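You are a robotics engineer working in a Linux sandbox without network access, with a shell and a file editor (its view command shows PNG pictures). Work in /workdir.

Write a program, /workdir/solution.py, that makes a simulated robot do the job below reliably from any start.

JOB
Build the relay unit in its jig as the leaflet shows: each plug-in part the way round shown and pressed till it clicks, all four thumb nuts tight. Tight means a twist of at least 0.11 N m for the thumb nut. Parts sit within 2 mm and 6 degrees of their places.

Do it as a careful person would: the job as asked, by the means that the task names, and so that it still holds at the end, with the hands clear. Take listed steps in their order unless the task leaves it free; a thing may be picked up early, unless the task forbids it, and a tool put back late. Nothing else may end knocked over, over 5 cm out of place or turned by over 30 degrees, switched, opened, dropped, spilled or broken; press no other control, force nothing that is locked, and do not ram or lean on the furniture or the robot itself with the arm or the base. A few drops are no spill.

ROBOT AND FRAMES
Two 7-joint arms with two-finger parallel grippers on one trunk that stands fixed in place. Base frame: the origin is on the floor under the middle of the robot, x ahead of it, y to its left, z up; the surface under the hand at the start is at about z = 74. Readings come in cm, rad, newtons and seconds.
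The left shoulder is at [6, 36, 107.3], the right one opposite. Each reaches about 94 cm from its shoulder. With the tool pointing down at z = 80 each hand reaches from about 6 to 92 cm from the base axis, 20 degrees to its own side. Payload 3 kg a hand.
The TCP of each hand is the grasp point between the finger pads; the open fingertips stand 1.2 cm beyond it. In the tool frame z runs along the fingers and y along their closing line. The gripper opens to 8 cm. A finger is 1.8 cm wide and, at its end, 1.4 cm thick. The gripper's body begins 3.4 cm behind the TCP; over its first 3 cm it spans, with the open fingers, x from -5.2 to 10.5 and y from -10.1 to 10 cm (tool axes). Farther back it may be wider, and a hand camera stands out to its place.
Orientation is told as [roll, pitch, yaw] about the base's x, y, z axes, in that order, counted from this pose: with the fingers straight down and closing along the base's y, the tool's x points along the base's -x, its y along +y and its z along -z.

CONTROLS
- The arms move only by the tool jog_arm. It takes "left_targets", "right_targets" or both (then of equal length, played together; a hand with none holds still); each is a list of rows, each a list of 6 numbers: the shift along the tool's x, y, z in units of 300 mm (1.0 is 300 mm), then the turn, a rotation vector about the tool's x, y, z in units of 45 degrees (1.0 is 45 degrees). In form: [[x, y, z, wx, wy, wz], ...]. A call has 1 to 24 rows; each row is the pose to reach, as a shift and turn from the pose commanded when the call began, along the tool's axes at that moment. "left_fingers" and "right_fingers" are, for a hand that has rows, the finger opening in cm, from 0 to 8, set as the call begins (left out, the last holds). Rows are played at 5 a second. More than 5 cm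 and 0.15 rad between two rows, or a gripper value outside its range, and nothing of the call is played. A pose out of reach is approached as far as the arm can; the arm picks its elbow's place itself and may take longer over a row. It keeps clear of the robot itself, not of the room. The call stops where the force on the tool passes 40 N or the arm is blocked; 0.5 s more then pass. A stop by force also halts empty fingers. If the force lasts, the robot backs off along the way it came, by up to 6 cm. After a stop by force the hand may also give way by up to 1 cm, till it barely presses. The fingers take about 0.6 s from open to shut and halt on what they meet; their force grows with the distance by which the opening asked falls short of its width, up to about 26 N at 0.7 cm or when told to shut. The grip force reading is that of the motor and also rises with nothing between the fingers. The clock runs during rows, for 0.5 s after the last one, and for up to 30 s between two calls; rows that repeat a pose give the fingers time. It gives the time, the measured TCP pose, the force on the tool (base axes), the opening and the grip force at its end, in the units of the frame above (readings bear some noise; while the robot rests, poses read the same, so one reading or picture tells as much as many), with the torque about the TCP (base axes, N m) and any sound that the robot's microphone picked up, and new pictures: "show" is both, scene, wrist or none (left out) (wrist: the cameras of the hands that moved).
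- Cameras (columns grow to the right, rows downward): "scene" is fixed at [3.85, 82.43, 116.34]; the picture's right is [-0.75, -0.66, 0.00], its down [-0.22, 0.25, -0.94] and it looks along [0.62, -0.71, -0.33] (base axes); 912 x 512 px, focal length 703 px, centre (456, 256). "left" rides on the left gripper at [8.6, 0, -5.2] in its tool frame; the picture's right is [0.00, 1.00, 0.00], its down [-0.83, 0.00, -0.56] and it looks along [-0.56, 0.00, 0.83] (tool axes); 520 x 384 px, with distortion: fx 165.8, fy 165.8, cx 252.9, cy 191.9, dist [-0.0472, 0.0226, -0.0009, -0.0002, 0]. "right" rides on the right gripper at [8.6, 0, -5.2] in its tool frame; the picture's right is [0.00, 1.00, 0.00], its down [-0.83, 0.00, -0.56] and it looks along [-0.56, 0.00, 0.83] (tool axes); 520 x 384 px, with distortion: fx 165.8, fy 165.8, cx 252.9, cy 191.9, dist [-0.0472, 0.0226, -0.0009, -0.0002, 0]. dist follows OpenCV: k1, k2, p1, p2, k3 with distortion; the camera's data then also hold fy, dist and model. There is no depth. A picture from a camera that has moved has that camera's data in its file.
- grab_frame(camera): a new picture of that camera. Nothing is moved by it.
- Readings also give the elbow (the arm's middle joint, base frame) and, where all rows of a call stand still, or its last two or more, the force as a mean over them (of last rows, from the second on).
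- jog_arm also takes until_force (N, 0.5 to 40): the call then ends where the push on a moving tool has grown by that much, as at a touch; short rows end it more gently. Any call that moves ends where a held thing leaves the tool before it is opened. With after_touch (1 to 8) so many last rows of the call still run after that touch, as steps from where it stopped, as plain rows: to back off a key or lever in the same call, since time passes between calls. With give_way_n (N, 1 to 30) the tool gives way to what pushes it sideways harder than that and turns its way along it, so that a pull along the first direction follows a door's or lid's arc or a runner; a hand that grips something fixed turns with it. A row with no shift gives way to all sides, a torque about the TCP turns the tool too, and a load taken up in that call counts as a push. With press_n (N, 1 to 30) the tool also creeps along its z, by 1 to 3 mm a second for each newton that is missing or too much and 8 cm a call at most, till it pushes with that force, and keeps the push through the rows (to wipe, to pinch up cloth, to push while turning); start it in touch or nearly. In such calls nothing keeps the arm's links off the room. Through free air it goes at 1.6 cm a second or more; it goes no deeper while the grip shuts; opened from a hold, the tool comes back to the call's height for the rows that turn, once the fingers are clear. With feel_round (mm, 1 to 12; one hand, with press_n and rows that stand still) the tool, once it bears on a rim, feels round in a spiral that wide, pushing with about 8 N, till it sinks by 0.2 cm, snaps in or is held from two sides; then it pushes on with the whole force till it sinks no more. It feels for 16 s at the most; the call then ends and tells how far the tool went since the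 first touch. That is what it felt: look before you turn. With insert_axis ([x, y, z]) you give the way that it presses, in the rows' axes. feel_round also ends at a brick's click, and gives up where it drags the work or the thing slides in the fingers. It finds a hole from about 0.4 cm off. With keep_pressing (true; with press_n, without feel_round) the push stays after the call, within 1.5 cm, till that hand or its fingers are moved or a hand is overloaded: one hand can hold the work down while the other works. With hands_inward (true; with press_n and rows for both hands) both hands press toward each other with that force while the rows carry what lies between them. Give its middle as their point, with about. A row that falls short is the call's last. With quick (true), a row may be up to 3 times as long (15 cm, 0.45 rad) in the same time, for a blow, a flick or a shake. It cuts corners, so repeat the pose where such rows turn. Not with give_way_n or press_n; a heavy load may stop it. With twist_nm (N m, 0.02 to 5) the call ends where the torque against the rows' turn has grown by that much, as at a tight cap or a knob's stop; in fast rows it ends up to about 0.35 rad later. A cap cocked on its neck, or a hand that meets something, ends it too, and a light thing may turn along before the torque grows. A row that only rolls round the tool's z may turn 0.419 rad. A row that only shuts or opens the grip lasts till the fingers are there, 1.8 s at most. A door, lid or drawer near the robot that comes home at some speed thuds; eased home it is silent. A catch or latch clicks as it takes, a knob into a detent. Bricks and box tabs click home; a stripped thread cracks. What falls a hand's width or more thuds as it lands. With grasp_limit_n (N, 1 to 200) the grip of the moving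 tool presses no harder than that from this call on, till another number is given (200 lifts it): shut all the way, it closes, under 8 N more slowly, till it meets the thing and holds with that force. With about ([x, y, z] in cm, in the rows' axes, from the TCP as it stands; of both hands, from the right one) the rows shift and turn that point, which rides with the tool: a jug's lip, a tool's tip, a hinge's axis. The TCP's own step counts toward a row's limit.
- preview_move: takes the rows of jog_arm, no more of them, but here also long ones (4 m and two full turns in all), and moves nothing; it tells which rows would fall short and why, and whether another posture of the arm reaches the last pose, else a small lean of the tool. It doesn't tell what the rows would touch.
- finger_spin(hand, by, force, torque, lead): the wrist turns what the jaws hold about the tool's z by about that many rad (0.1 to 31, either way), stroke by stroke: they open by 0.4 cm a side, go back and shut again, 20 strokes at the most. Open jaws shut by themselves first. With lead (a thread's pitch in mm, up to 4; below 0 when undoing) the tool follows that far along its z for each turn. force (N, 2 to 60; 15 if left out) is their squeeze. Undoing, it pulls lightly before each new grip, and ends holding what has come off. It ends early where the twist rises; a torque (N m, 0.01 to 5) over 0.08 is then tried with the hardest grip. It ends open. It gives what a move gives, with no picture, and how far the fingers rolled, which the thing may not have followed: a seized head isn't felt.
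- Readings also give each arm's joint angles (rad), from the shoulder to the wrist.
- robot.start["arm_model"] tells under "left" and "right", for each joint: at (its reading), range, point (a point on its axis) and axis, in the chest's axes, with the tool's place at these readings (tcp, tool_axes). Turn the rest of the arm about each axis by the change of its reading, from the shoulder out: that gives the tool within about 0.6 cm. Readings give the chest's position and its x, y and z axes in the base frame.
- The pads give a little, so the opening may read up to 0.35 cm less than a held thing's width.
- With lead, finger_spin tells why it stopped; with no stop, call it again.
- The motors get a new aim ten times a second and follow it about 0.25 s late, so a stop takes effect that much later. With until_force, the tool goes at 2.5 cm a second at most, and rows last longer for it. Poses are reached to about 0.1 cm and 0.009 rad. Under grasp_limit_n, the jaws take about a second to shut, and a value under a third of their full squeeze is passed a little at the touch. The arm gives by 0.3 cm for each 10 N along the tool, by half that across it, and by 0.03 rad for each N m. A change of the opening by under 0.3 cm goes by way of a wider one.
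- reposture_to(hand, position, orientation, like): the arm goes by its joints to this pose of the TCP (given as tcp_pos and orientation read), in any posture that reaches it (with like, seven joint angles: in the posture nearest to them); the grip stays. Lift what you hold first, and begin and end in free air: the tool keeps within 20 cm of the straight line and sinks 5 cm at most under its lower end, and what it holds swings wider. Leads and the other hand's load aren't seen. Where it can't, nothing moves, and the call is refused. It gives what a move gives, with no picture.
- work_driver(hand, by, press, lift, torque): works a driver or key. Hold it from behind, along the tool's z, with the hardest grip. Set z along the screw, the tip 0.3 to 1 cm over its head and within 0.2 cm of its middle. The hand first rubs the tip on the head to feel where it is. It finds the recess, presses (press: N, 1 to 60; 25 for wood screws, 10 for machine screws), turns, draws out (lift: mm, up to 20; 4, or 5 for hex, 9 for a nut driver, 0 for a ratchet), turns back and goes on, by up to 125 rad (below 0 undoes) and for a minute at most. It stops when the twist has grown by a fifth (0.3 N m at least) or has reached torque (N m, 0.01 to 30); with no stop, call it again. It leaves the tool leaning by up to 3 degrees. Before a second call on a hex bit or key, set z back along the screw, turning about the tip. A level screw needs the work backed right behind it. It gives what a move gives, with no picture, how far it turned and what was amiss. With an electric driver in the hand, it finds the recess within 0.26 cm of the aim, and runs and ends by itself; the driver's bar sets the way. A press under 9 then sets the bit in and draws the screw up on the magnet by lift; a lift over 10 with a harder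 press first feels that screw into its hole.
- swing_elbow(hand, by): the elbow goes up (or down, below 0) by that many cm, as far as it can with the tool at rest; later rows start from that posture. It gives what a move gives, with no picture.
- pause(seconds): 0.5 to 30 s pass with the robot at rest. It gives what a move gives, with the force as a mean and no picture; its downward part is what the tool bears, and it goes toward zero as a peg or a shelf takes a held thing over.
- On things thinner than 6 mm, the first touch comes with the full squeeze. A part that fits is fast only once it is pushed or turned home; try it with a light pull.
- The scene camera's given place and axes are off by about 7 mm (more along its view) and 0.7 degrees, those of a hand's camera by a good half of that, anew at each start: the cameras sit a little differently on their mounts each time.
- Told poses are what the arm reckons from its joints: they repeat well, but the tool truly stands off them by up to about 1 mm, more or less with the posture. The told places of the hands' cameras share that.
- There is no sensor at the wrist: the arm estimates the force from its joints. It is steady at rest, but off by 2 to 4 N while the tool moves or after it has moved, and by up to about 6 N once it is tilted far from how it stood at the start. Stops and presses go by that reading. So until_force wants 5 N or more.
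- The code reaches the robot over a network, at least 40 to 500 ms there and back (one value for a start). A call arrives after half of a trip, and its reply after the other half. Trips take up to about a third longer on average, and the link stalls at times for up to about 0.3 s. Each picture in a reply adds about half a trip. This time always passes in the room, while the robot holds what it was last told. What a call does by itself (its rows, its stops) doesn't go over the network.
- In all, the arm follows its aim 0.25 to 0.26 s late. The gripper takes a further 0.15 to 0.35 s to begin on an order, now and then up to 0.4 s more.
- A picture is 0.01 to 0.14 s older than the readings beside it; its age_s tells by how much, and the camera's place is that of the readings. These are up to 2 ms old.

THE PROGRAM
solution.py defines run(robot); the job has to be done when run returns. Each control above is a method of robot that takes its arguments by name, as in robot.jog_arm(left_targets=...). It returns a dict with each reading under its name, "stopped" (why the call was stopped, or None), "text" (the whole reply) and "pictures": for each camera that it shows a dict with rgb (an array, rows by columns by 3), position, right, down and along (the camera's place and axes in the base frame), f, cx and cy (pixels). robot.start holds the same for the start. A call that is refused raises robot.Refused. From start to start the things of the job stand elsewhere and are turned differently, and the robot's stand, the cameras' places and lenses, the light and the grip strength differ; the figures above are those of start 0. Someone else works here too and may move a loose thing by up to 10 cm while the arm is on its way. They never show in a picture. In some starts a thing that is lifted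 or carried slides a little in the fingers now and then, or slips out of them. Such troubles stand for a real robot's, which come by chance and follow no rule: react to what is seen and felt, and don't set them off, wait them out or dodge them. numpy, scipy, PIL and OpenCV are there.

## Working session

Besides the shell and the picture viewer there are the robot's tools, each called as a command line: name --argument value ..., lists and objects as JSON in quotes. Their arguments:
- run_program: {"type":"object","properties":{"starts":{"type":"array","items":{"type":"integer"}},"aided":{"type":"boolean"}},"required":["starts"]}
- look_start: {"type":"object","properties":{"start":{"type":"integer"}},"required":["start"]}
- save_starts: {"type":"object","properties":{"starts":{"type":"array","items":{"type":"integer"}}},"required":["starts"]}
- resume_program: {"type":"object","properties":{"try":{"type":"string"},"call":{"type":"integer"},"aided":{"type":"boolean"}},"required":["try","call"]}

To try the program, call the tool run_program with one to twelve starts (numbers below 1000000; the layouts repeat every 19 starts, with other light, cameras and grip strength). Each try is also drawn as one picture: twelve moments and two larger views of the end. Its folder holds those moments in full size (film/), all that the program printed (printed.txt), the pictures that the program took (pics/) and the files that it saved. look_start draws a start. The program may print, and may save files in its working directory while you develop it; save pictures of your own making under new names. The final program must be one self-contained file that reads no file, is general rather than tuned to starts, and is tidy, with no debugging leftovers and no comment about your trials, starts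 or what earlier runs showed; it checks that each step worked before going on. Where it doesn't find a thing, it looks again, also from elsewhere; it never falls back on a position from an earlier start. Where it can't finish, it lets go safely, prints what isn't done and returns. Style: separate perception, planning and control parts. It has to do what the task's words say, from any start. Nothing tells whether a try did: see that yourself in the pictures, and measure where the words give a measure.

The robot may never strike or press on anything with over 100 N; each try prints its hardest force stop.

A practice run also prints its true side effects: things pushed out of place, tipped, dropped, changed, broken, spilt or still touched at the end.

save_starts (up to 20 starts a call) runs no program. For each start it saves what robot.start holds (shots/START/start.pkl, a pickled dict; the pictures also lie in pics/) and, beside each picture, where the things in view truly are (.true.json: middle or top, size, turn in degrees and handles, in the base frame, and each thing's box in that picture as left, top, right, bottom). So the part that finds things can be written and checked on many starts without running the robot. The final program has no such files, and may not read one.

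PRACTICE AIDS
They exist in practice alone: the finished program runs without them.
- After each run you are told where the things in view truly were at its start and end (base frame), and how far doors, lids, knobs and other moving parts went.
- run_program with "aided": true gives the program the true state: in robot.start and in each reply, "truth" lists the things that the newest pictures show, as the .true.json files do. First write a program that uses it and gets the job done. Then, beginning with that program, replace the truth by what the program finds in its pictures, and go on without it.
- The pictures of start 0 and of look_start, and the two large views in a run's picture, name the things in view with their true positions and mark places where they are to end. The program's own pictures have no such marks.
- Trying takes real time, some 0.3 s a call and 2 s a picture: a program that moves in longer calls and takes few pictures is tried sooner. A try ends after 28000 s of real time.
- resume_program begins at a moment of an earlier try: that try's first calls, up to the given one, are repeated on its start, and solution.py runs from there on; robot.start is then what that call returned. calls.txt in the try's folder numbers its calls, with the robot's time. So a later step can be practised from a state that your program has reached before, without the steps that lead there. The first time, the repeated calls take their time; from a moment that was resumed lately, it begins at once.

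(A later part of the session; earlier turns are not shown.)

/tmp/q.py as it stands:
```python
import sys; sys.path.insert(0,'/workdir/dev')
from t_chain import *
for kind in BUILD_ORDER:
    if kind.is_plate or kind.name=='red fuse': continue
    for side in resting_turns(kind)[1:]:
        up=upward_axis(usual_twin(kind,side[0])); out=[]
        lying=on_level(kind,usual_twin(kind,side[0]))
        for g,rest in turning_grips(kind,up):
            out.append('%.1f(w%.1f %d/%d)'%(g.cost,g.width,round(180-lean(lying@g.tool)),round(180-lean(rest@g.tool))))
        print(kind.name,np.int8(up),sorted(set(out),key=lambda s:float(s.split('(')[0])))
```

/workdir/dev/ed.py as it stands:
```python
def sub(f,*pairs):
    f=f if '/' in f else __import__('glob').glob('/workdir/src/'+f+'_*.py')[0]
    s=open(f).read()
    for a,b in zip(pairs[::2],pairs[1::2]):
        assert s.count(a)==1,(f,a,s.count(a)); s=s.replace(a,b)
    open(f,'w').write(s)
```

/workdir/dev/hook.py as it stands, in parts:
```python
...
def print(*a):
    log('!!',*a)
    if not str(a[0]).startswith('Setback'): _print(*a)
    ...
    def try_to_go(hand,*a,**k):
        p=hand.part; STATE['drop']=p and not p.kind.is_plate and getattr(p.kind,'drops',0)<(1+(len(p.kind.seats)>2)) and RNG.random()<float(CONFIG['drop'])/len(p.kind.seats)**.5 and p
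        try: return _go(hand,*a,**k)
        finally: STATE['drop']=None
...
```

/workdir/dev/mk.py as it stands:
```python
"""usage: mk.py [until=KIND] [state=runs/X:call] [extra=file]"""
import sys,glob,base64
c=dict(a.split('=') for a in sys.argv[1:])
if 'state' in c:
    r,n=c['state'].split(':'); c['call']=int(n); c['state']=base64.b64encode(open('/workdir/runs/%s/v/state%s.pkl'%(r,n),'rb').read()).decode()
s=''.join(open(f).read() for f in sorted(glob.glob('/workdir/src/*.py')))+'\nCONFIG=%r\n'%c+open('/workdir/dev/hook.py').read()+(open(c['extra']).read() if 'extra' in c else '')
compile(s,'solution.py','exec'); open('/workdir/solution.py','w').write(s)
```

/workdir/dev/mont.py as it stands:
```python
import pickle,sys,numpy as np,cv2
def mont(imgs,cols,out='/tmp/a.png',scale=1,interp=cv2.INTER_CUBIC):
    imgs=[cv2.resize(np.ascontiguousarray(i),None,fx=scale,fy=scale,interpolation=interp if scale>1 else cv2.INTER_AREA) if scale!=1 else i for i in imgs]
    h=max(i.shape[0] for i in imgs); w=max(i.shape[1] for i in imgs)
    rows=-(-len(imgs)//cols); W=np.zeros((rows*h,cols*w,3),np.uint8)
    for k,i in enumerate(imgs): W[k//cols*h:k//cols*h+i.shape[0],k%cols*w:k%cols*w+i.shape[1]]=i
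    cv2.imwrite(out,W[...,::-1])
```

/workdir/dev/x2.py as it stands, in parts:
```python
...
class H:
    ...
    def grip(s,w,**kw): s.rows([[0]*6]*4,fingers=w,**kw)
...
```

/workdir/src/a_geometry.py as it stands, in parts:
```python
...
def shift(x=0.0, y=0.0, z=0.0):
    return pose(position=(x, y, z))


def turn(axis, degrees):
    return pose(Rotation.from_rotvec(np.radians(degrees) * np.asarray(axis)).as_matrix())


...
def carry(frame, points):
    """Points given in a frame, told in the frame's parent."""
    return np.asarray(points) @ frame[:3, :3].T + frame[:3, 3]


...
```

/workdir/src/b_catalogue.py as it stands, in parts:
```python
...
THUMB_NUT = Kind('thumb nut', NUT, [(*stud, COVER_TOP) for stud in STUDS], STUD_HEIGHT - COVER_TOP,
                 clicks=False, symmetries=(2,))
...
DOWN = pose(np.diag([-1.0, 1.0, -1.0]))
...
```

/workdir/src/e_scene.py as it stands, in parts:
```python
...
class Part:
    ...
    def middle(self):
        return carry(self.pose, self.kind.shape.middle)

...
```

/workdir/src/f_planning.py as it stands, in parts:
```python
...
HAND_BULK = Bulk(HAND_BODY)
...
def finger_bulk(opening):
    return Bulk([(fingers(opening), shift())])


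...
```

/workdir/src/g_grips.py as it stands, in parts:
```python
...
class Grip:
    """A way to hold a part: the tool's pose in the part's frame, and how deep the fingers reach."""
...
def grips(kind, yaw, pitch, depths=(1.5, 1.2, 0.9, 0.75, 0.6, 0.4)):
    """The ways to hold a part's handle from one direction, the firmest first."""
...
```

```bash
cd /workdir && cat dev/ed.py && cat > /tmp/e.py <<'EOF'
import sys; sys.path.insert(0,'/workdir/dev')
from ed import sub
sub('g','''FINE_DEPTHS = tuple(np.linspace(1.5, 0.2, 27))
''','''# Places of the fingertips on a handle: how deep they reach, and how far beside its middle.
FEW_PLACES = tuple(itertools.product((1.5, 1.2, 0.9, 0.75, 0.6, 0.4), (0, -0.4, 0.4, -0.8, 0.8, -1.2, 1.2)))
ALL_PLACES = tuple(itertools.product(np.arange(30, -16, -1) / 20, np.arange(-8, 9) / 5))
''',
'depths=(1.5, 1.2, 0.9, 0.75, 0.6, 0.4)):','places=FEW_PLACES):',
'grips(kind, 0, pitch, depths)','grips(kind, 0, pitch, places)',
'in itertools.product(depths, (0, -0.4, 0.4, -0.8, 0.8, -1.2, 1.2)):','in places:',
'Grip(handle @ local, 2 * half[1], depth, 0.8','Grip(handle @ local, 2 * half[1], max(depth, 0.4), 0.8',
'FINE_DEPTHS)','ALL_PLACES)',
'''        result += sorted(options, key=lambda option: option[0].cost)[:3]
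    return result
''','''        result += sorted(options, key=lambda option: option[0].cost)[:3]
    return [(grip, rest) for grip, rest in result if all(grip.cost < other.cost + 3 for other, _ in result)]
''')
EOF
python3 /tmp/e.py; time python3 /tmp/q.py
```

```text
def sub(f,*pairs):
    f=f if '/' in f else __import__('glob').glob('/workdir/src/'+f+'_*.py')[0]
    s=open(f).read()
    for a,b in zip(pairs[::2],pairs[1::2]):
        assert s.count(a)==1,(f,a,s.count(a)); s=s.replace(a,b)
    open(f,'w').write(s)
relay [0 1 0] ['1.4(w1.2 54/36)', '1.6(w1.2 36/54)', '1.7(w1.2 33/57)', '1.8(w1.2 51/39)', '1.8(w1.2 57/33)', '2.3(w1.2 39/51)']
relay [ 0  0 -1] ['1.6(w1.2 54/36)', '1.8(w1.2 33/57)', '1.8(w1.2 36/54)', '2.2(w1.2 57/33)', '2.3(w1.2 51/39)', '4.2(w1.2 39/51)']
relay [-1  0  0] ['3.8(w2.9 51/39)', '3.9(w2.9 33/57)', '5.6(w2.9 54/36)']
relay [ 0 -1  0] ['1.4(w1.2 54/36)', '1.6(w1.2 36/54)', '1.7(w1.2 33/57)', '1.8(w1.2 51/39)', '1.8(w1.2 57/33)', '2.3(w1.2 39/51)']
relay [1 0 0] ['3.8(w2.9 51/39)', '3.9(w2.9 33/57)', '5.6(w2.9 54/36)']
yellow fuse [0 1 0] ['1.4(w0.8 54/36)', '1.7(w0.8 36/54)', '1.8(w0.8 33/57)', '1.9(w0.8 57/33)', '2.3(w0.8 51/39)', '2.4(w0.8 39/51)']
yellow fuse [ 0  0 -1] ['1.8(w0.8 54/36)', '1.9(w0.8 33/57)', '2.4(w0.8 51/39)', '2.5(w0.8 36/54)', '3.0(w0.8 57/33)']
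yellow fuse [-1  0  0] ['12.9(w2.9 33/57)']
power converter [0 1 0] ['1.5(w1.6 54/36)', '1.8(w1.6 33/57)', '1.8(w1.6 36/54)', '2.1(w1.6 57/33)', '2.8(w1.6 51/39)', '3.0(w1.6 39/51)']
power converter [ 0  0 -1] ['2.1(w1.6 54/36)', '2.3(w1.6 33/57)', '3.0(w1.6 51/39)', '3.2(w1.6 36/54)', '3.3(w1.6 57/33)']
power converter [-1  0  0] ['2.6(w2.6 33/57)', '3.4(w2.6 54/36)', '4.3(w2.6 51/39)']
power converter [ 0 -1  0] ['1.5(w1.6 54/36)', '1.8(w1.6 33/57)', '1.8(w1.6 36/54)', '2.1(w1.6 57/33)', '2.8(w1.6 51/39)', '3.0(w1.6 39/51)']
power converter [1 0 0] ['2.6(w2.6 33/57)', '3.4(w2.6 54/36)', '4.3(w2.6 51/39)']
logic card [0 1 0] ['1.3(w0.7 51/39)', '1.4(w0.7 54/36)', '1.6(w0.7 57/33)', '1.6(w0.7 36/54)', '1.7(w0.7 39/51)', '1.9(w0.7 33/57)']
logic card [ 0  0 -1] ['1.6(w0.7 33/57)', '1.6(w0.7 54/36)', '1.7(w0.7 36/54)', '1.7(w0.7 51/39)', '1.9(w0.7 57/33)', '3.7(w0.7 39/51)']
logic card [-1  0  0] ['10.6(w3.3 51/39)']
logic card [ 0 -1  0] ['1.3(w0.7 51/39)', '1.4(w0.7 54/36)', '1.6(w0.7 57/33)', '1.6(w0.7 36/54)', '1.7(w0.7 39/51)', '1.9(w0.7 33/57)']
logic card [1 0 0] ['10.6(w3.3 51/39)']
terminal plug [0 1 0] ['3.4(w3.1 33/57)', '4.6(w3.1 54/36)']
terminal plug [ 0  0 -1] ['2.0(w1.4 33/57)', '2.1(w1.4 51/39)', '2.3(w1.4 54/36)', '3.8(w1.4 48/42)', '4.2(w1.4 36/54)']
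terminal plug [-1  0  0] ['1.5(w1.4 36/54)', '1.7(w1.4 54/36)', '1.8(w1.4 57/33)', '1.9(w1.4 33/57)', '2.0(w1.4 39/51)', '3.9(w1.4 51/39)']
terminal plug [ 0 -1  0] ['3.4(w3.1 33/57)', '4.6(w3.1 54/36)']
terminal plug [1 0 0] ['1.5(w1.4 36/54)', '1.7(w1.4 54/36)', '1.8(w1.4 57/33)', '1.9(w1.4 33/57)', '2.0(w1.4 39/51)', '3.9(w1.4 51/39)']
spacer [-1  0  0] ['2.4(w1.2 51/39)', '2.8(w1.2 48/42)', '4.7(w1.2 45/45)', '5.3(w1.2 33/57)']
thumb nut [-1  0  0] ['3.4(w2.0 51/31)', '3.8(w2.0 45/29)', '3.9(w2.0 42/32)', '4.3(w2.0 33/49)', '4.9(w2.0 33/41)']
thumb nut [ 0  0 -1] ['4.2(w2.0 51/31)', '4.6(w2.0 51/31)', '5.0(w2.0 48/26)', '5.1(w2.0 45/29)']
real	0m18.739s
user	0m18.614s
sys	0m0.120s
```

```bash
cd /workdir && cat > /tmp/q2.py <<'EOF'
import sys; sys.path.insert(0,'/workdir/dev')
from lib import *
for p in list(range(-66,-20,3))+list(range(21,67,3)):
    T=turn(Y,p)@DOWN@shift(z=-1.2)
    b=carry(T,HAND_BULK.points); f=carry(T,finger_bulk(2.9).points)
    print(p,'body needs tip height %.2f'%(-b[:,2].min()+.4),HAND_BULK.points[b[:,2].argmin()].round(1),'fingers %.2f'%(-f[:,2].min()+.12))
EOF
python3 /tmp/q2.py
```

```text
-66 body needs tip height 7.52 [11.4 -1.4 -6.8] fingers 0.94
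-63 body needs tip height 6.89 [11.4 -1.4 -6.8] fingers 0.92
-60 body needs tip height 6.23 [11.4 -1.4 -6.8] fingers 0.90
-57 body needs tip height 5.56 [11.4 -1.4 -6.8] fingers 0.87
-54 body needs tip height 4.96 [ 9.9 -1.4 -4.7] fingers 0.85
-51 body needs tip height 4.40 [ 9.9 -1.4 -4.7] fingers 0.82
-48 body needs tip height 3.83 [ 9.9 -1.4 -4.7] fingers 0.79
-45 body needs tip height 3.25 [ 9.9 -1.4 -4.7] fingers 0.76
-42 body needs tip height 2.66 [ 9.9 -1.4 -4.7] fingers 0.72
-39 body needs tip height 2.06 [ 9.9 -1.4 -4.7] fingers 0.69
-36 body needs tip height 1.46 [ 9.9 -1.4 -4.7] fingers 0.65
-33 body needs tip height 0.86 [ 9.9 -1.4 -4.7] fingers 0.61
-30 body needs tip height 0.26 [ 9.9 -1.4 -4.7] fingers 0.57
-27 body needs tip height -0.35 [ 9.9 -1.4 -4.7] fingers 0.53
-24 body needs tip height -0.95 [ 9.9 -1.4 -4.7] fingers 0.49
-21 body needs tip height -1.54 [ 9.9 -1.4 -4.7] fingers 0.44
21 body needs tip height -3.22 [ -2.  -10.2  -3.4] fingers 0.44
24 body needs tip height -2.85 [-5.2 -1.7 -4.7] fingers 0.49
27 body needs tip height -2.47 [-5.2 -1.7 -4.7] fingers 0.53
30 body needs tip height -2.08 [-5.2 -1.7 -4.7] fingers 0.57
33 body needs tip height -1.69 [-5.2 -1.7 -4.7] fingers 0.61
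36 body needs tip height -1.29 [-5.2 -1.7 -4.7] fingers 0.65
39 body needs tip height -0.88 [-5.2 -1.7 -4.7] fingers 0.69
42 body needs tip height -0.47 [-5.2 -1.7 -4.7] fingers 0.72
45 body needs tip height -0.06 [-5.2 -1.7 -4.7] fingers 0.76
48 body needs tip height 0.35 [-5.2 -1.7 -4.7] fingers 0.79
51 body needs tip height 0.77 [-5.2 -1.7 -4.7] fingers 0.82
54 body needs tip height 1.18 [-5.2 -1.7 -4.7] fingers 0.85
57 body needs tip height 1.59 [-5.2 -1.7 -4.7] fingers 0.87
60 body needs tip height 2.00 [-5.2 -1.7 -4.7] fingers 0.90
63 body needs tip height 2.40 [-5.2 -1.7 -4.7] fingers 0.92
66 body needs tip height 2.80 [-5.2 -1.7 -4.7] fingers 0.94
```

```bash
cd /workdir && cat > /tmp/e.py <<'EOF'
import sys; sys.path.insert(0,'/workdir/dev')
from ed import sub
sub('g','range(33, 58, 3)','range(30, 61, 3)')
sub('i','abs(arm.opening + 0.08 - grip.width) > 0.35','abs(arm.opening + 0.08 - grip.width) > 0.25 + 0.06 * grip.width')
EOF
python3 /tmp/e.py; time python3 /tmp/q.py; grep -h -A12 "PLAN.*card" runs/016_start*/log.txt | grep -E "PLAN|Setback" | cut -c1-200 | head -20
```

```text
relay [0 1 0] ['1.4(w1.2 54/36)', '1.6(w1.2 36/54)', '1.7(w1.2 33/57)', '1.8(w1.2 57/33)', '1.8(w1.2 51/39)', '2.1(w1.2 30/60)']
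relay [ 0  0 -1] ['1.6(w1.2 54/36)', '1.8(w1.2 33/57)', '1.8(w1.2 36/54)', '2.2(w1.2 57/33)', '2.3(w1.2 51/39)', '2.5(w1.2 30/60)']
relay [-1  0  0] ['3.3(w2.9 30/60)', '3.8(w2.9 51/39)', '3.9(w2.9 33/57)', '5.6(w2.9 54/36)']
relay [ 0 -1  0] ['1.4(w1.2 54/36)', '1.6(w1.2 36/54)', '1.7(w1.2 33/57)', '1.8(w1.2 57/33)', '1.8(w1.2 51/39)', '2.1(w1.2 30/60)']
relay [1 0 0] ['3.3(w2.9 30/60)', '3.8(w2.9 51/39)', '3.9(w2.9 33/57)', '5.6(w2.9 54/36)']
yellow fuse [0 1 0] ['1.4(w0.8 54/36)', '1.7(w0.8 36/54)', '1.8(w0.8 33/57)', '1.9(w0.8 57/33)', '2.3(w0.8 51/39)', '2.4(w0.8 39/51)']
yellow fuse [ 0  0 -1] ['1.8(w0.8 54/36)', '1.9(w0.8 33/57)', '2.4(w0.8 51/39)', '2.5(w0.8 36/54)', '2.6(w0.8 30/60)', '3.0(w0.8 57/33)']
yellow fuse [-1  0  0] ['8.7(w2.9 30/60)']
power converter [0 1 0] ['1.5(w1.6 54/36)', '1.8(w1.6 36/54)', '1.8(w1.6 33/57)', '2.1(w1.6 57/33)', '2.7(w1.6 30/60)', '2.8(w1.6 51/39)']
power converter [ 0  0 -1] ['2.1(w1.6 54/36)', '2.3(w1.6 33/57)', '3.0(w1.6 51/39)', '3.1(w1.6 30/60)', '3.2(w1.6 36/54)', '3.3(w1.6 57/33)']
power converter [-1  0  0] ['2.6(w2.6 33/57)', '3.4(w2.6 54/36)', '3.5(w2.6 30/60)', '4.3(w2.6 51/39)']
power converter [ 0 -1  0] ['1.5(w1.6 54/36)', '1.8(w1.6 36/54)', '1.8(w1.6 33/57)', '2.1(w1.6 57/33)', '2.7(w1.6 30/60)', '2.8(w1.6 51/39)']
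power converter [1 0 0] ['2.6(w2.6 33/57)', '3.4(w2.6 54/36)', '3.5(w2.6 30/60)', '4.3(w2.6 51/39)']
logic card [0 1 0] ['1.3(w0.7 51/39)', '1.4(w0.7 54/36)', '1.6(w0.7 57/33)', '1.6(w0.7 36/54)', '1.7(w0.7 39/51)', '1.9(w0.7 33/57)']
logic card [ 0  0 -1] ['1.6(w0.7 54/36)', '1.6(w0.7 33/57)', '1.7(w0.7 36/54)', '1.7(w0.7 51/39)', '1.9(w0.7 57/33)', '2.1(w0.7 30/60)']
logic card [-1  0  0] ['8.5(w3.3 30/60)', '10.6(w3.3 51/39)']
logic card [ 0 -1  0] ['1.3(w0.7 51/39)', '1.4(w0.7 54/36)', '1.6(w0.7 57/33)', '1.6(w0.7 36/54)', '1.7(w0.7 39/51)', '1.9(w0.7 33/57)']
logic card [1 0 0] ['8.5(w3.3 30/60)', '10.6(w3.3 51/39)']
terminal plug [0 1 0] ['3.4(w3.1 33/57)', '4.6(w3.1 54/36)', '4.9(w3.1 30/60)']
terminal plug [ 0  0 -1] ['2.0(w1.4 33/57)', '2.1(w1.4 51/39)', '2.3(w1.4 54/36)', '2.5(w1.4 30/60)', '3.8(w1.4 48/42)', '4.2(w1.4 36/54)']
terminal plug [-1  0  0] ['1.5(w1.4 36/54)', '1.7(w1.4 54/36)', '1.8(w1.4 57/33)', '1.9(w1.4 33/57)', '2.0(w1.4 39/51)', '2.3(w1.4 60/30)']
terminal plug [ 0 -1  0] ['3.4(w3.1 33/57)', '4.6(w3.1 54/36)', '4.9(w3.1 30/60)']
terminal plug [1 0 0] ['1.5(w1.4 36/54)', '1.7(w1.4 54/36)', '1.8(w1.4 57/33)', '1.9(w1.4 33/57)', '2.0(w1.4 39/51)', '2.3(w1.4 60/30)']
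spacer [-1  0  0] ['2.4(w1.2 30/60)', '2.4(w1.2 51/39)', '2.8(w1.2 48/42)', '4.7(w1.2 45/45)', '5.3(w1.2 33/57)']
thumb nut [-1  0  0] ['3.4(w2.0 51/31)', '3.5(w2.0 30/52)', '3.8(w2.0 45/29)', '3.9(w2.0 42/32)', '4.3(w2.0 30/44)', '4.3(w2.0 33/49)']
thumb nut [ 0  0 -1] ['4.2(w2.0 51/31)', '4.6(w2.0 51/31)', '5.0(w2.0 48/26)', '5.1(w2.0 45/29)', '6.3(w2.0 30/52)']
  PLAN left logic card [55.85 27.58 76.27] lean 0 -> (3.6, -0.8) cost 1.2 depth 1.50 w 0.72 tilts [0, 0] 0s
  PLAN left logic card [56.8   2.15 77.44] lean 90 -> ('STAGE', array([38.36,  3.99]), 4) cost 11.7 depth 0.60 w 3.20 tilts [24, 62] 4s
  PLAN right logic card [38.27  4.2  76.29] lean 4 -> (3.6, -0.8) cost 1.6 depth 1.50 w 0.72 tilts [4, 0] 1s
!! Setback: the logic card is no longer where it was.
  PLAN right logic card [39.55  2.7  74.33] lean 90 -> ('STAGE', array([32.35,  0.99]), 90) cost 4.1 depth 0.55 w 2.97 tilts [0, 0] 15s
  PLAN left logic card [33.19  2.47 74.31] lean 90 -> ('STAGE', array([32.35, -5.01]), 90) cost 5.2 depth 0.55 w 2.97 tilts [8, 8] 12s
!! Setback: the logic card is no longer where it was.
  PLAN right logic card [33.73  3.53 74.36] lean 90 -> ('STAGE', array([29.36,  9.99]), 90) cost 4.2 depth 0.55 w 2.97 tilts [0, 0] 17s
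!! Setback: the logic card lies otherwise than it seemed.
  PLAN right logic card [33.51  2.93 74.32] lean 90 -> ('STAGE', array([32.35, -2.01]), 90) cost 5.3 depth 0.55 w 2.51 tilts [8, 8] 6s
  PLAN right logic card [33.26 -0.57 74.35] lean 90 -> ('STAGE', array([29.36,  9.99]), 90) cost 4.3 depth 0.55 w 2.98 tilts [0, 0] 23s
  PLAN right logic card [30.15 11.53 74.37] lean 90 -> ('STAGE', array([32.35,  0.99]), 90) cost 4.1 depth 0.55 w 2.98 tilts [0, 0] 11s
!! Setback: the logic card is no longer where it was.
  PLAN left logic card [30.29 12.03 74.32] lean 90 -> ('STAGE', array([32.35,  0.99]), 90) cost 5.2 depth 0.55 w 2.97 tilts [8, 8] 9s
  PLAN right logic card [30.91  0.18 74.33] lean 90 -> ('STAGE', array([29.36,  9.99]), 90) cost 4.5 depth 0.55 w 2.97 tilts [0, 0] 10s
!! Setback: the logic card lies otherwise than it seemed.
  PLAN left logic card [30.33  0.51 74.57] lean 77 -> ('STAGE', array([41.36,  3.99]), 0) cost 8.6 depth 0.40 w 3.20 tilts [26, 51] 3s
!! Setback: the logic card lies otherwise than it seemed.
  PLAN left logic card [30.48  0.31 74.4 ] lean 90 -> ('STAGE', array([41.36,  3.99]), 4) cost 15.0 depth 0.40 w 3.20 tilts [30, 56] 1s
  PLAN right logic card [38.35  4.03 75.65] lean 4 -> (3.6, -0.8) cost 1.5 depth 1.50 w 0.72 tilts [4, 0] 0s
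real	0m22.451s
user	0m22.307s
sys	0m0.136s
```

```bash
cd /workdir && python3 - <<'EOF'
import sys; sys.path.insert(0,'/workdir/dev')
from ed import sub
sub('/workdir/dev/hook.py',"getattr(p.kind,'drops',0)<(1+(len(p.kind.seats)>2)) and RNG.random()<float(CONFIG['drop'])/len(p.kind.seats)**.5 and p","getattr(p.kind,'drops',0)<(1+(len(p.kind.seats)>2)+(p.kind is THUMB_NUT)) and RNG.random()<float(CONFIG['drop'])/(1 if p.kind is THUMB_NUT else len(p.kind.seats)**.7) and p")
EOF
python3 dev/mk.py drop=0.55 nospin=1 cap=3300; cat dev/sum.sh dev/brief.py; (for s in 2 3; do timeout 1500 python3 dev/t_chain.py $s > /tmp/c$s.txt 2>&1; done &)
```

```text
#!/bin/bash
# sum.sh RUNPREFIX : setbacks, stagings, drops
for d in /workdir/runs/$1*; do echo "--- $(basename $d)"; awk '/^   #/{n=$1} /^!!|STAGE|END|NONE|DROP|TRUTH|Error|home False|nut on False|SEATED False|thud/{print n,$0} /discover/{if(k++)print n,$0; else {sub(/.*missing/,"missing"); if($0!="missing []")print}}' $d/log.txt | sed -E "s/ +/ /g; s/Setback: //; s/\('STAGE', array\(//; s/^(#[0-9]+) #.*thud.*/\1 thud/; s/; the commanded pose.*//; s/discover \[[0-9, ]*\]/disc/; s/'//g" | cut -c1-150 | head -${2:-22}; done
"""brief.py RUN [from [to]] : one short line per move"""
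import sys,re
run=sys.argv[1]; a=int(sys.argv[2]) if len(sys.argv)>2 else 0; b=int(sys.argv[3]) if len(sys.argv)>3 else 10**9
n=0; cur=''; out=[]
def P(s): return '('+','.join('%.1f'%float(x) for x in s.replace(',',' ').split())+')'
for l in open('/workdir/runs/%s/log.txt'%run):
    m=re.match(r'   #(\d+)',l)
    if m: n=int(m[1])
    if l.startswith('=='): out.append((n,cur)); cur='#%s'%re.search(r'call (\d+)',l)[1]
    m=re.match(r'  PLAN (\w)\w+ ([a-z ]+) \[([^\]]*)\] lean (\d+) -> (.*) cost (\S+) depth (\S+) w (\S+) tilts \[(\d+), (\d+)\] (\d+)s',l)
    if m: cur+=' %s:%s%sL%s>%s d%.1f w%.1f %s/%s%s'%(m[1],m[2].split()[-1][:5],P(m[3]),m[4],('L'+re.search(r'(\d+)\)$',m[5])[1]) if 'STAGE' in m[5] else 'seat',float(m[7]),float(m[8]),m[9],m[10],' %ss'%m[11] if int(m[11])>15 else '')
    if 'PLAN NONE' in l: cur+=' NONE '+l.split()[-1]
    m=re.match(r'  confirm v \[(\d+).*? q(\S+) .*lean (\d+)',l)
    if m: cur+=' v%sq%sL%s'%(m[1],m[2][1:],m[3])
    m=re.match(r'  discover \[(\d*).*?\] \[(.*)\] missing',l)
    if m and n>60: cur+=' D%s'%(m[1] if m[2] else '-')
    if 'DROP' in l: cur+=' DROP'
    if 'TRUTH' in l and l.count('(')==1: cur+=l[7:].strip().replace(' ','')
    if 'False' in l: cur+=' '+l.split()[0]+'F'
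    if l.startswith('!!'): cur+=' !'+' '.join(re.sub(r';.*','',l).split()[-4:])
out.append((n,cur))
for n,c in out:
    if a<=n<=b and c and (' D' in c or '!' in c or '>L' in c or 'F' in c): print(c)
```

run_program --starts '[19,20,22,23,24,27,28,16]' --aided true

```text
start 19: the program ran to its end; ended at 2011 s after 1110 calls; force stops 0; side effects: none; picture: runs/018_start19/film.png
truly, at the start (base frame, cm): main board middle [71.7, 46.1, 75.9], turned -9.0 degrees; long spacer middle [58.1, -6.8, 76.0], turned -133.0 degrees; long spacer middle [59.1, -1.9, 76.0], turned 0.0 degrees; long spacer middle [53.2, -7.8, 76.0], turned 153.0 degrees; long spacer middle [81.6, 4.4, 76.0], turned -126.0 degrees; guard cover middle [74.4, -41.0, 75.0], turned -154.0 degrees; plug-in relay middle [62.0, 21.9, 76.0], turned 102.0 degrees; plug-in relay middle [54.3, 4.6, 75.5], turned -113.0 degrees; plug-in relay middle [76.8, 32.2, 74.6], turned -31.0 degrees; plug-in relay middle [84.2, -7.7, 75.5], turned -31.0 degrees; red fuse middle [41.2, 24.9, 75.3], turned 19.0 degrees; yellow fuse middle [76.8, 17.0, 75.3], turned 147.0 degrees; logic card middle [65.8, 27.6, 76.2], turned -90.0 degrees; power converter middle [56.6, 16.7, 75.3], turned 7.0 degrees; terminal plug middle [50.5, 29.4, 75.2], turned -126.0 degrees; terminal plug middle [58.6, 9.3, 75.2], turned -12.0 degrees
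truly, at the end (base frame, cm): main board middle [70.4, 3.9, 77.5], turned -90.0 degrees; long spacer middle [65.7, 11.8, 78.2], turned -115.0 degrees; long spacer middle [74.9, 11.1, 78.2], turned 43.0 degrees; long spacer middle [65.8, -3.9, 78.2], turned 51.0 degrees; long spacer middle [74.9, -3.1, 78.2], turned 179.0 degrees; guard cover middle [70.2, 3.9, 81.2], turned -90.0 degrees; plug-in relay middle [73.5, 5.4, 78.0], turned -90.0 degrees; plug-in relay middle [73.5, 2.4, 78.0], turned -90.0 degrees; plug-in relay middle [73.5, -0.6, 78.0], turned -90.0 degrees; plug-in relay middle [73.5, 8.4, 78.0], turned -89.0 degrees; red fuse middle [69.6, 7.6, 77.8], turned -90.0 degrees; yellow fuse middle [69.6, 10.3, 77.8], turned 90.0 degrees; logic card middle [69.6, 0.3, 78.2], turned -90.0 degrees; power converter middle [69.6, -2.6, 77.8], turned -90.0 degrees; terminal plug middle [66.0, 7.1, 77.7], turned -90.0 degrees; terminal plug middle [66.0, 0.7, 77.7], turned -90.0 degrees
The relay unit is built.

start 20: the program ran to its end; ended at 1794 s after 1015 calls; force stops 0; side effects: none; picture: runs/018_start20/film.png
truly, at the start (base frame, cm): main board middle [73.8, 15.0, 76.5], turned -90.0 degrees; long spacer middle [74.0, 0.9, 76.0], turned -76.0 degrees; long spacer middle [56.1, 2.4, 76.0], turned 71.0 degrees; long spacer middle [33.7, -25.4, 76.0], turned -97.0 degrees; long spacer middle [70.9, -19.2, 76.0], turned -19.0 degrees; guard cover middle [68.0, -41.4, 76.0], turned 90.0 degrees; plug-in relay middle [40.3, -8.8, 75.5], turned 138.0 degrees; plug-in relay middle [49.2, -5.2, 75.5], turned -10.0 degrees; plug-in relay middle [36.4, 22.4, 75.5], turned 52.0 degrees; plug-in relay middle [72.5, -8.6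, 75.5], turned -124.0 degrees; red fuse middle [32.6, 17.3, 75.3], turned 150.0 degrees; yellow fuse middle [70.3, 26.9, 75.3], turned -80.0 degrees; logic card middle [55.8, 12.6, 76.2], turned -90.0 degrees; power converter middle [89.4, 6.9, 75.3], turned -38.0 degrees; terminal plug middle [40.6, 18.3, 75.2], turned 82.0 degrees; terminal plug middle [63.2, 30.6, 75.2], turned -13.0 degrees
truly, at the end (base frame, cm): main board middle [60.4, -10.9, 77.5], turned -90.0 degrees; long spacer middle [55.7, -18.8, 78.2], turned -107.0 degrees; long spacer middle [55.7, -3.1, 78.2], turned -11.0 degrees; long spacer middle [64.9, -18.0, 78.2], turned 117.0 degrees; long spacer middle [64.9, -3.8, 78.2], turned 25.0 degrees; guard cover middle [60.3, -10.9, 81.2], turned -90.0 degrees; plug-in relay middle [63.5, -12.4, 78.0], turned -90.0 degrees; plug-in relay middle [63.5, -6.4, 78.0], turned -90.0 degrees; plug-in relay middle [63.5, -9.4, 78.0], turned -90.0 degrees; plug-in relay middle [63.5, -15.4, 78.0], turned -89.0 degrees; red fuse middle [59.6, -7.2, 77.8], turned -90.0 degrees; yellow fuse middle [59.6, -4.5, 77.8], turned -90.0 degrees; logic card middle [59.6, -14.5, 78.2], turned -90.0 degrees; power converter middle [59.6, -17.4, 77.8], turned -90.0 degrees; terminal plug middle [56.0, -14.1, 77.7], turned -91.0 degrees; terminal plug middle [56.0, -7.7, 77.7], turned -90.0 degrees
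The relay unit is built.

start 22: the program ran to its end; ended at 2248 s after 1177 calls; force stops 0; side effects: none; picture: runs/018_start22/film.png
truly, at the start (base frame, cm): main board middle [70.6, 34.4, 76.2], turned -17.0 degrees; long spacer middle [69.0, 13.7, 76.0], turned 155.0 degrees; long spacer middle [49.0, -24.9, 76.5], turned 22.0 degrees; long spacer middle [51.5, -21.5, 76.5], turned -21.0 degrees; long spacer middle [45.9, -15.5, 76.0], turned 169.0 degrees; guard cover middle [65.6, -37.1, 75.7], turned 66.0 degrees; plug-in relay middle [45.9, 10.5, 75.5], turned -78.0 degrees; plug-in relay middle [34.5, 27.1, 75.5], turned 78.0 degrees; plug-in relay middle [91.9, 20.7, 75.5], turned -33.0 degrees; plug-in relay middle [56.0, -14.4, 75.5], turned -85.0 degrees; red fuse middle [56.8, 20.4, 75.8], turned 86.0 degrees; yellow fuse middle [50.0, 0.4, 75.3], turned 47.0 degrees; logic card middle [55.8, 22.6, 76.2], turned -90.0 degrees; power converter middle [74.1, 7.6, 75.3], turned 56.0 degrees; terminal plug middle [38.1, 10.1, 75.2], turned 133.0 degrees; terminal plug middle [42.4, -0.6, 75.2], turned -89.0 degrees
truly, at the end (base frame, cm): main board middle [60.4, -0.9, 77.5], turned -90.0 degrees; long spacer middle [64.9, 6.1, 78.2], turned 45.0 degrees; long spacer middle [55.7, 6.9, 78.2], turned -18.0 degrees; long spacer middle [64.9, -8.0, 78.2], turned 33.0 degrees; long spacer middle [55.7, -8.7, 78.2], turned 12.0 degrees; guard cover middle [60.2, -1.0, 81.2], turned -90.0 degrees; plug-in relay middle [63.5, 0.6, 78.0], turned -90.0 degrees; plug-in relay middle [63.5, -2.4, 78.0], turned -90.0 degrees; plug-in relay middle [63.4, 3.6, 78.0], turned -90.0 degrees; plug-in relay middle [63.5, -5.4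, 78.0], turned -89.0 degrees; red fuse middle [59.5, 2.8, 77.8], turned -90.0 degrees; yellow fuse middle [59.5, 5.5, 77.8], turned -89.0 degrees; logic card middle [59.6, -4.5, 78.2], turned -90.0 degrees; power converter middle [59.6, -7.4, 77.9], turned -90.0 degrees; terminal plug middle [56.0, -4.1, 77.7], turned -90.0 degrees; terminal plug middle [55.9, 2.3, 77.7], turned -90.0 degrees
The relay unit is built.

start 23: the program ran to its end; ended at 2603 s after 1548 calls; force stops 0; side effects: none; picture: runs/018_start23/film.png
truly, at the start (base frame, cm): main board middle [83.6, 34.5, 76.2], turned -84.0 degrees; long spacer middle [71.0, 13.7, 76.0], turned -97.0 degrees; long spacer middle [79.5, -17.8, 76.0], turned 140.0 degrees; long spacer middle [51.0, -0.9, 76.0], turned 166.0 degrees; long spacer middle [43.0, -30.9, 76.0], turned 174.0 degrees; guard cover middle [70.5, -39.4, 75.6], turned -106.0 degrees; plug-in relay middle [50.5, 5.5, 75.5], turned -41.0 degrees; plug-in relay middle [70.5, 39.5, 75.5], turned 51.0 degrees; plug-in relay middle [87.3, 20.6, 75.5], turned 34.0 degrees; plug-in relay middle [76.2, 8.7, 75.5], turned 36.0 degrees; red fuse middle [56.6, 11.8, 75.3], turned -169.0 degrees; yellow fuse middle [77.0, -2.8, 75.3], turned -132.0 degrees; logic card middle [60.8, 22.6, 76.2], turned -90.0 degrees; power converter middle [45.8, 7.6, 75.3], turned -114.0 degrees; terminal plug middle [70.9, 21.5, 74.7], turned 96.0 degrees; terminal plug middle [51.8, 30.9, 75.6], turned -179.0 degrees
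truly, at the end (base frame, cm): main board middle [65.3, -0.9, 77.5], turned -90.0 degrees; long spacer middle [69.9, -8.0, 78.2], turned -130.0 degrees; long spacer middle [60.7, -8.8, 78.2], turned -142.0 degrees; long spacer middle [60.6, 6.8, 78.2], turned 147.0 degrees; guard cover middle [65.3, -1.0, 81.2], turned -90.0 degrees; plug-in relay middle [68.4, 3.6, 78.0], turned -90.0 degrees; plug-in relay middle [68.4, -2.4, 78.0], turned -90.0 degrees; plug-in relay middle [68.4, 0.6, 78.0], turned -90.0 degrees; plug-in relay middle [68.4, -5.4, 78.0], turned -90.0 degrees; red fuse middle [64.5, 2.8, 77.8], turned -90.0 degrees; yellow fuse middle [64.5, 5.5, 77.8], turned -89.0 degrees; logic card middle [64.5, -4.5, 78.2], turned -90.0 degrees; power converter middle [64.5, -7.4, 77.8], turned -90.0 degrees; terminal plug middle [60.9, -4.1, 77.7], turned -90.0 degrees; terminal plug middle [60.9, 2.3, 77.7], turned -90.0 degrees; thumb nut middle [60.7, -8.8, 81.5], turned -161.0 degrees
The relay unit is built.

start 24: the program ran to its end; ended at 4746 s after 2274 calls; force stops 0; side effects: none; picture: runs/018_start24/film.png
truly, at the start (base frame, cm): main board middle [55.3, 37.4, 76.0], turned -17.0 degrees; long spacer middle [49.9, -10.0, 76.0], turned 28.0 degrees; long spacer middle [55.4, -18.6, 76.0], turned -168.0 degrees; long spacer middle [41.6, -25.0, 76.0], turned -24.0 degrees; long spacer middle [72.7, -12.8, 76.0], turned 124.0 degrees; guard cover middle [66.3, -32.9, 76.0], turned -90.0 degrees; plug-in relay middle [70.4, 6.1, 75.5], turned 91.0 degrees; plug-in relay middle [46.7, 8.9, 75.5], turned 78.0 degrees; plug-in relay middle [71.6, 10.6, 75.5], turned -106.0 degrees; plug-in relay middle [82.8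, 17.1, 75.5], turned -93.0 degrees; red fuse middle [45.3, -4.2, 75.3], turned 19.0 degrees; yellow fuse middle [46.8, 3.1, 75.3], turned -6.0 degrees; logic card middle [55.8, 17.6, 76.2], turned -90.0 degrees; power converter middle [36.7, 4.5, 75.3], turned 119.0 degrees; terminal plug middle [82.2, 23.8, 75.2], turned -11.0 degrees; terminal plug middle [72.1, -2.4, 75.2], turned 170.0 degrees
truly, at the end (base frame, cm): main board middle [60.4, -6.0, 77.5], turned -90.0 degrees; long spacer middle [49.9, -10.0, 76.0], turned 28.0 degrees; long spacer middle [55.4, -18.6, 76.0], turned -168.0 degrees; long spacer middle [41.6, -25.0, 76.0], turned -24.0 degrees; long spacer middle [72.7, -12.8, 76.0], turned 124.0 degrees; guard cover middle [66.3, -32.9, 76.0], turned -90.0 degrees; plug-in relay middle [63.5, -10.5, 78.0], turned -90.0 degrees; plug-in relay middle [63.5, -7.5, 78.0], turned -90.0 degrees; plug-in relay middle [63.5, -4.5, 78.0], turned -90.0 degrees; plug-in relay middle [63.5, -1.5, 78.0], turned -90.0 degrees; red fuse middle [59.6, -2.3, 77.8], turned -90.0 degrees; yellow fuse middle [59.6, 0.4, 77.8], turned -90.0 degrees; logic card middle [38.7, -6.2, 74.3], turned -61.0 degrees; power converter middle [59.6, -12.5, 77.8], turned -90.0 degrees; terminal plug middle [82.2, 23.8, 75.2], turned -11.0 degrees; terminal plug middle [72.1, -2.4, 75.2], turned 170.0 degrees
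Stopped: a logic card could not be fitted. Not fitted: 1 x logic card, 2 x terminal plug, 4 x spacer, 1 x guard cover, 4 x thumb nut.

start 27: the program ran to its end; ended at 3182 s after 1906 calls; force stops 8, the hardest at 57 N; side effects: none; picture: runs/018_start27/film.png
truly, at the start (base frame, cm): main board middle [93.0, 23.0, 75.5], turned 89.0 degrees; long spacer middle [79.1, 9.7, 76.0], turned 89.0 degrees; long spacer middle [78.3, -8.5, 76.0], turned -38.0 degrees; long spacer middle [71.4, -19.5, 76.0], turned 90.0 degrees; long spacer middle [51.6, -5.6, 76.0], turned -63.0 degrees; guard cover middle [61.0, -42.2, 75.3], turned 174.0 degrees; plug-in relay middle [54.5, 10.5, 75.5], turned 40.0 degrees; plug-in relay middle [78.0, 6.0, 75.5], turned 166.0 degrees; plug-in relay middle [70.5, 24.6, 75.8], turned 79.0 degrees; plug-in relay middle [51.5, 34.0, 75.0], turned 0.0 degrees; red fuse middle [73.0, 12.1, 75.3], turned 69.0 degrees; yellow fuse middle [44.5, 22.3, 75.3], turned -108.0 degrees; logic card middle [60.8, 22.6, 76.2], turned -90.0 degrees; power converter middle [53.9, 3.7, 75.3], turned 89.0 degrees; terminal plug middle [79.4, 16.0, 75.2], turned -149.0 degrees; terminal plug middle [44.4, 29.1, 75.2], turned 56.0 degrees
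truly, at the end (base frame, cm): main board middle [66.4, 0.1, 77.8], turned -45.0 degrees; long spacer middle [64.7, 8.5, 78.6], turned 30.0 degrees; long spacer middle [68.8, -8.5, 78.4], turned 43.0 degrees; long spacer middle [74.7, -1.6, 78.1], turned -134.0 degrees; long spacer middle [57.7, 2.4, 78.9], turned -57.0 degrees; guard cover middle [66.7, 0.2, 81.5], turned -45.0 degrees; plug-in relay middle [69.7, 1.3, 78.1], turned -45.0 degrees; plug-in relay middle [65.5, 5.5, 78.4], turned -44.0 degrees; plug-in relay middle [71.8, -0.9, 78.0], turned -45.0 degrees; plug-in relay middle [67.6, 3.4, 78.3], turned -45.0 degrees; red fuse middle [63.3, 2.2, 78.3], turned -45.0 degrees; yellow fuse middle [61.4, 4.1, 78.4], turned 135.0 degrees; logic card middle [68.5, -3.0, 78.4], turned -45.0 degrees; power converter middle [70.5, -5.0, 77.9], turned -45.0 degrees; terminal plug middle [61.1, -0.8, 78.3], turned -45.0 degrees; terminal plug middle [65.6, -5.3, 78.0], turned -45.0 degrees
Stopped: a thumb nut could not be fitted. Not fitted: 1 x thumb nut.

start 28: the program ran to its end; ended at 1672 s after 1036 calls; force stops 0; side effects: none; picture: runs/018_start28/film.png
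truly, at the start (base frame, cm): main board middle [73.8, 20.0, 76.5], turned -90.0 degrees; long spacer middle [43.0, 5.1, 76.0], turned -60.0 degrees; long spacer middle [47.4, -4.8, 76.0], turned -141.0 degrees; long spacer middle [47.6, -45.4, 76.0], turned -28.0 degrees; long spacer middle [51.0, -37.1, 76.5], turned -168.0 degrees; guard cover middle [66.8, -38.4, 75.9], turned -3.0 degrees; plug-in relay middle [45.6, 13.3, 74.6], turned -124.0 degrees; plug-in relay middle [69.5, 35.6, 75.5], turned 76.0 degrees; plug-in relay middle [87.4, 15.0, 75.5], turned 126.0 degrees; plug-in relay middle [64.1, 8.8, 75.5], turned -90.0 degrees; red fuse middle [32.7, 4.9, 75.3], turned -31.0 degrees; yellow fuse middle [65.9, 20.9, 74.4], turned -12.0 degrees; logic card middle [55.8, 17.6, 76.2], turned -90.0 degrees; power converter middle [64.4, -18.7, 75.3], turned -37.0 degrees; terminal plug middle [73.6, 2.0, 75.2], turned -146.0 degrees; terminal plug middle [61.8, 35.1, 75.2], turned 54.0 degrees
truly, at the end (base frame, cm): main board middle [60.3, -5.9, 77.5], turned -90.0 degrees; long spacer middle [55.7, 1.8, 78.2], turned 86.0 degrees; long spacer middle [64.9, 1.2, 78.2], turned -125.0 degrees; long spacer middle [55.7, -13.8, 78.2], turned -82.0 degrees; long spacer middle [64.9, -13.0, 78.2], turned -65.0 degrees; guard cover middle [60.3, -5.9, 81.2], turned -90.0 degrees; plug-in relay middle [63.4, -7.4, 78.0], turned -90.0 degrees; plug-in relay middle [63.4, -4.4, 78.0], turned -90.0 degrees; plug-in relay middle [63.3, -10.4, 78.0], turned -90.0 degrees; red fuse middle [59.5, -2.2, 77.8], turned 90.0 degrees; yellow fuse middle [59.5, 0.5, 77.8], turned 90.0 degrees; logic card middle [59.4, -9.5, 78.2], turned -90.0 degrees; power converter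 middle [59.4, -12.4, 77.8], turned -90.0 degrees; terminal plug middle [55.8, -9.1, 77.7], turned -90.0 degrees; terminal plug middle [55.9, -2.7, 77.7], turned -90.0 degrees; thumb nut middle [64.9, 1.1, 81.5], turned -11.0 degrees
The relay unit is built.

start 16: the program ran to its end; ended at 1590 s after 948 calls; force stops 0; side effects: none; picture: runs/018_start16/film.png
truly, at the start (base frame, cm): main board middle [79.4, 17.3, 76.5], turned -67.0 degrees; long spacer middle [64.6, -56.6, 76.0], turned 38.0 degrees; long spacer middle [44.9, -14.3, 76.0], turned -118.0 degrees; long spacer middle [60.2, -49.0, 76.0], turned 175.0 degrees; long spacer middle [50.1, -24.4, 76.0], turned 91.0 degrees; guard cover middle [68.6, -44.1, 75.9], turned 90.0 degrees; plug-in relay middle [47.7, 14.9, 76.0], turned 48.0 degrees; plug-in relay middle [72.9, -1.1, 75.5], turned -30.0 degrees; plug-in relay middle [48.0, 8.0, 76.0], turned -41.0 degrees; plug-in relay middle [38.4, -16.7, 75.5], turned -68.0 degrees; red fuse middle [60.3, 2.4, 75.6], turned -3.0 degrees; yellow fuse middle [66.3, 32.9, 75.3], turned -81.0 degrees; logic card middle [55.8, 12.6, 76.2], turned -90.0 degrees; power converter middle [46.1, -2.6, 75.3], turned -126.0 degrees; terminal plug middle [39.3, -7.0, 75.2], turned 16.0 degrees; terminal plug middle [33.0, 16.6, 75.2], turned 129.0 degrees
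truly, at the end (base frame, cm): main board middle [60.3, -11.0, 77.5], turned -90.0 degrees; long spacer middle [64.9, -18.1, 78.2], turned 124.0 degrees; long spacer middle [55.7, -18.8, 78.2], turned -123.0 degrees; long spacer middle [64.9, -3.9, 78.2], turned -50.0 degrees; long spacer middle [55.7, -3.2, 78.2], turned 84.0 degrees; guard cover middle [60.3, -11.0, 81.2], turned -90.0 degrees; plug-in relay middle [63.5, -6.5, 78.0], turned -90.0 degrees; plug-in relay middle [63.4, -9.5, 78.0], turned -90.0 degrees; plug-in relay middle [63.4, -12.5, 78.0], turned -90.0 degrees; plug-in relay middle [63.4, -15.5, 78.0], turned -90.0 degrees; red fuse middle [59.6, -7.3, 77.8], turned -90.0 degrees; yellow fuse middle [59.6, -4.6, 77.8], turned -90.0 degrees; logic card middle [59.5, -14.6, 78.2], turned -90.0 degrees; power converter middle [59.5, -17.5, 77.8], turned -90.0 degrees; terminal plug middle [55.9, -14.2, 77.7], turned -90.0 degrees; terminal plug middle [56.0, -7.8, 77.7], turned -90.0 degrees
The relay unit is built.
```

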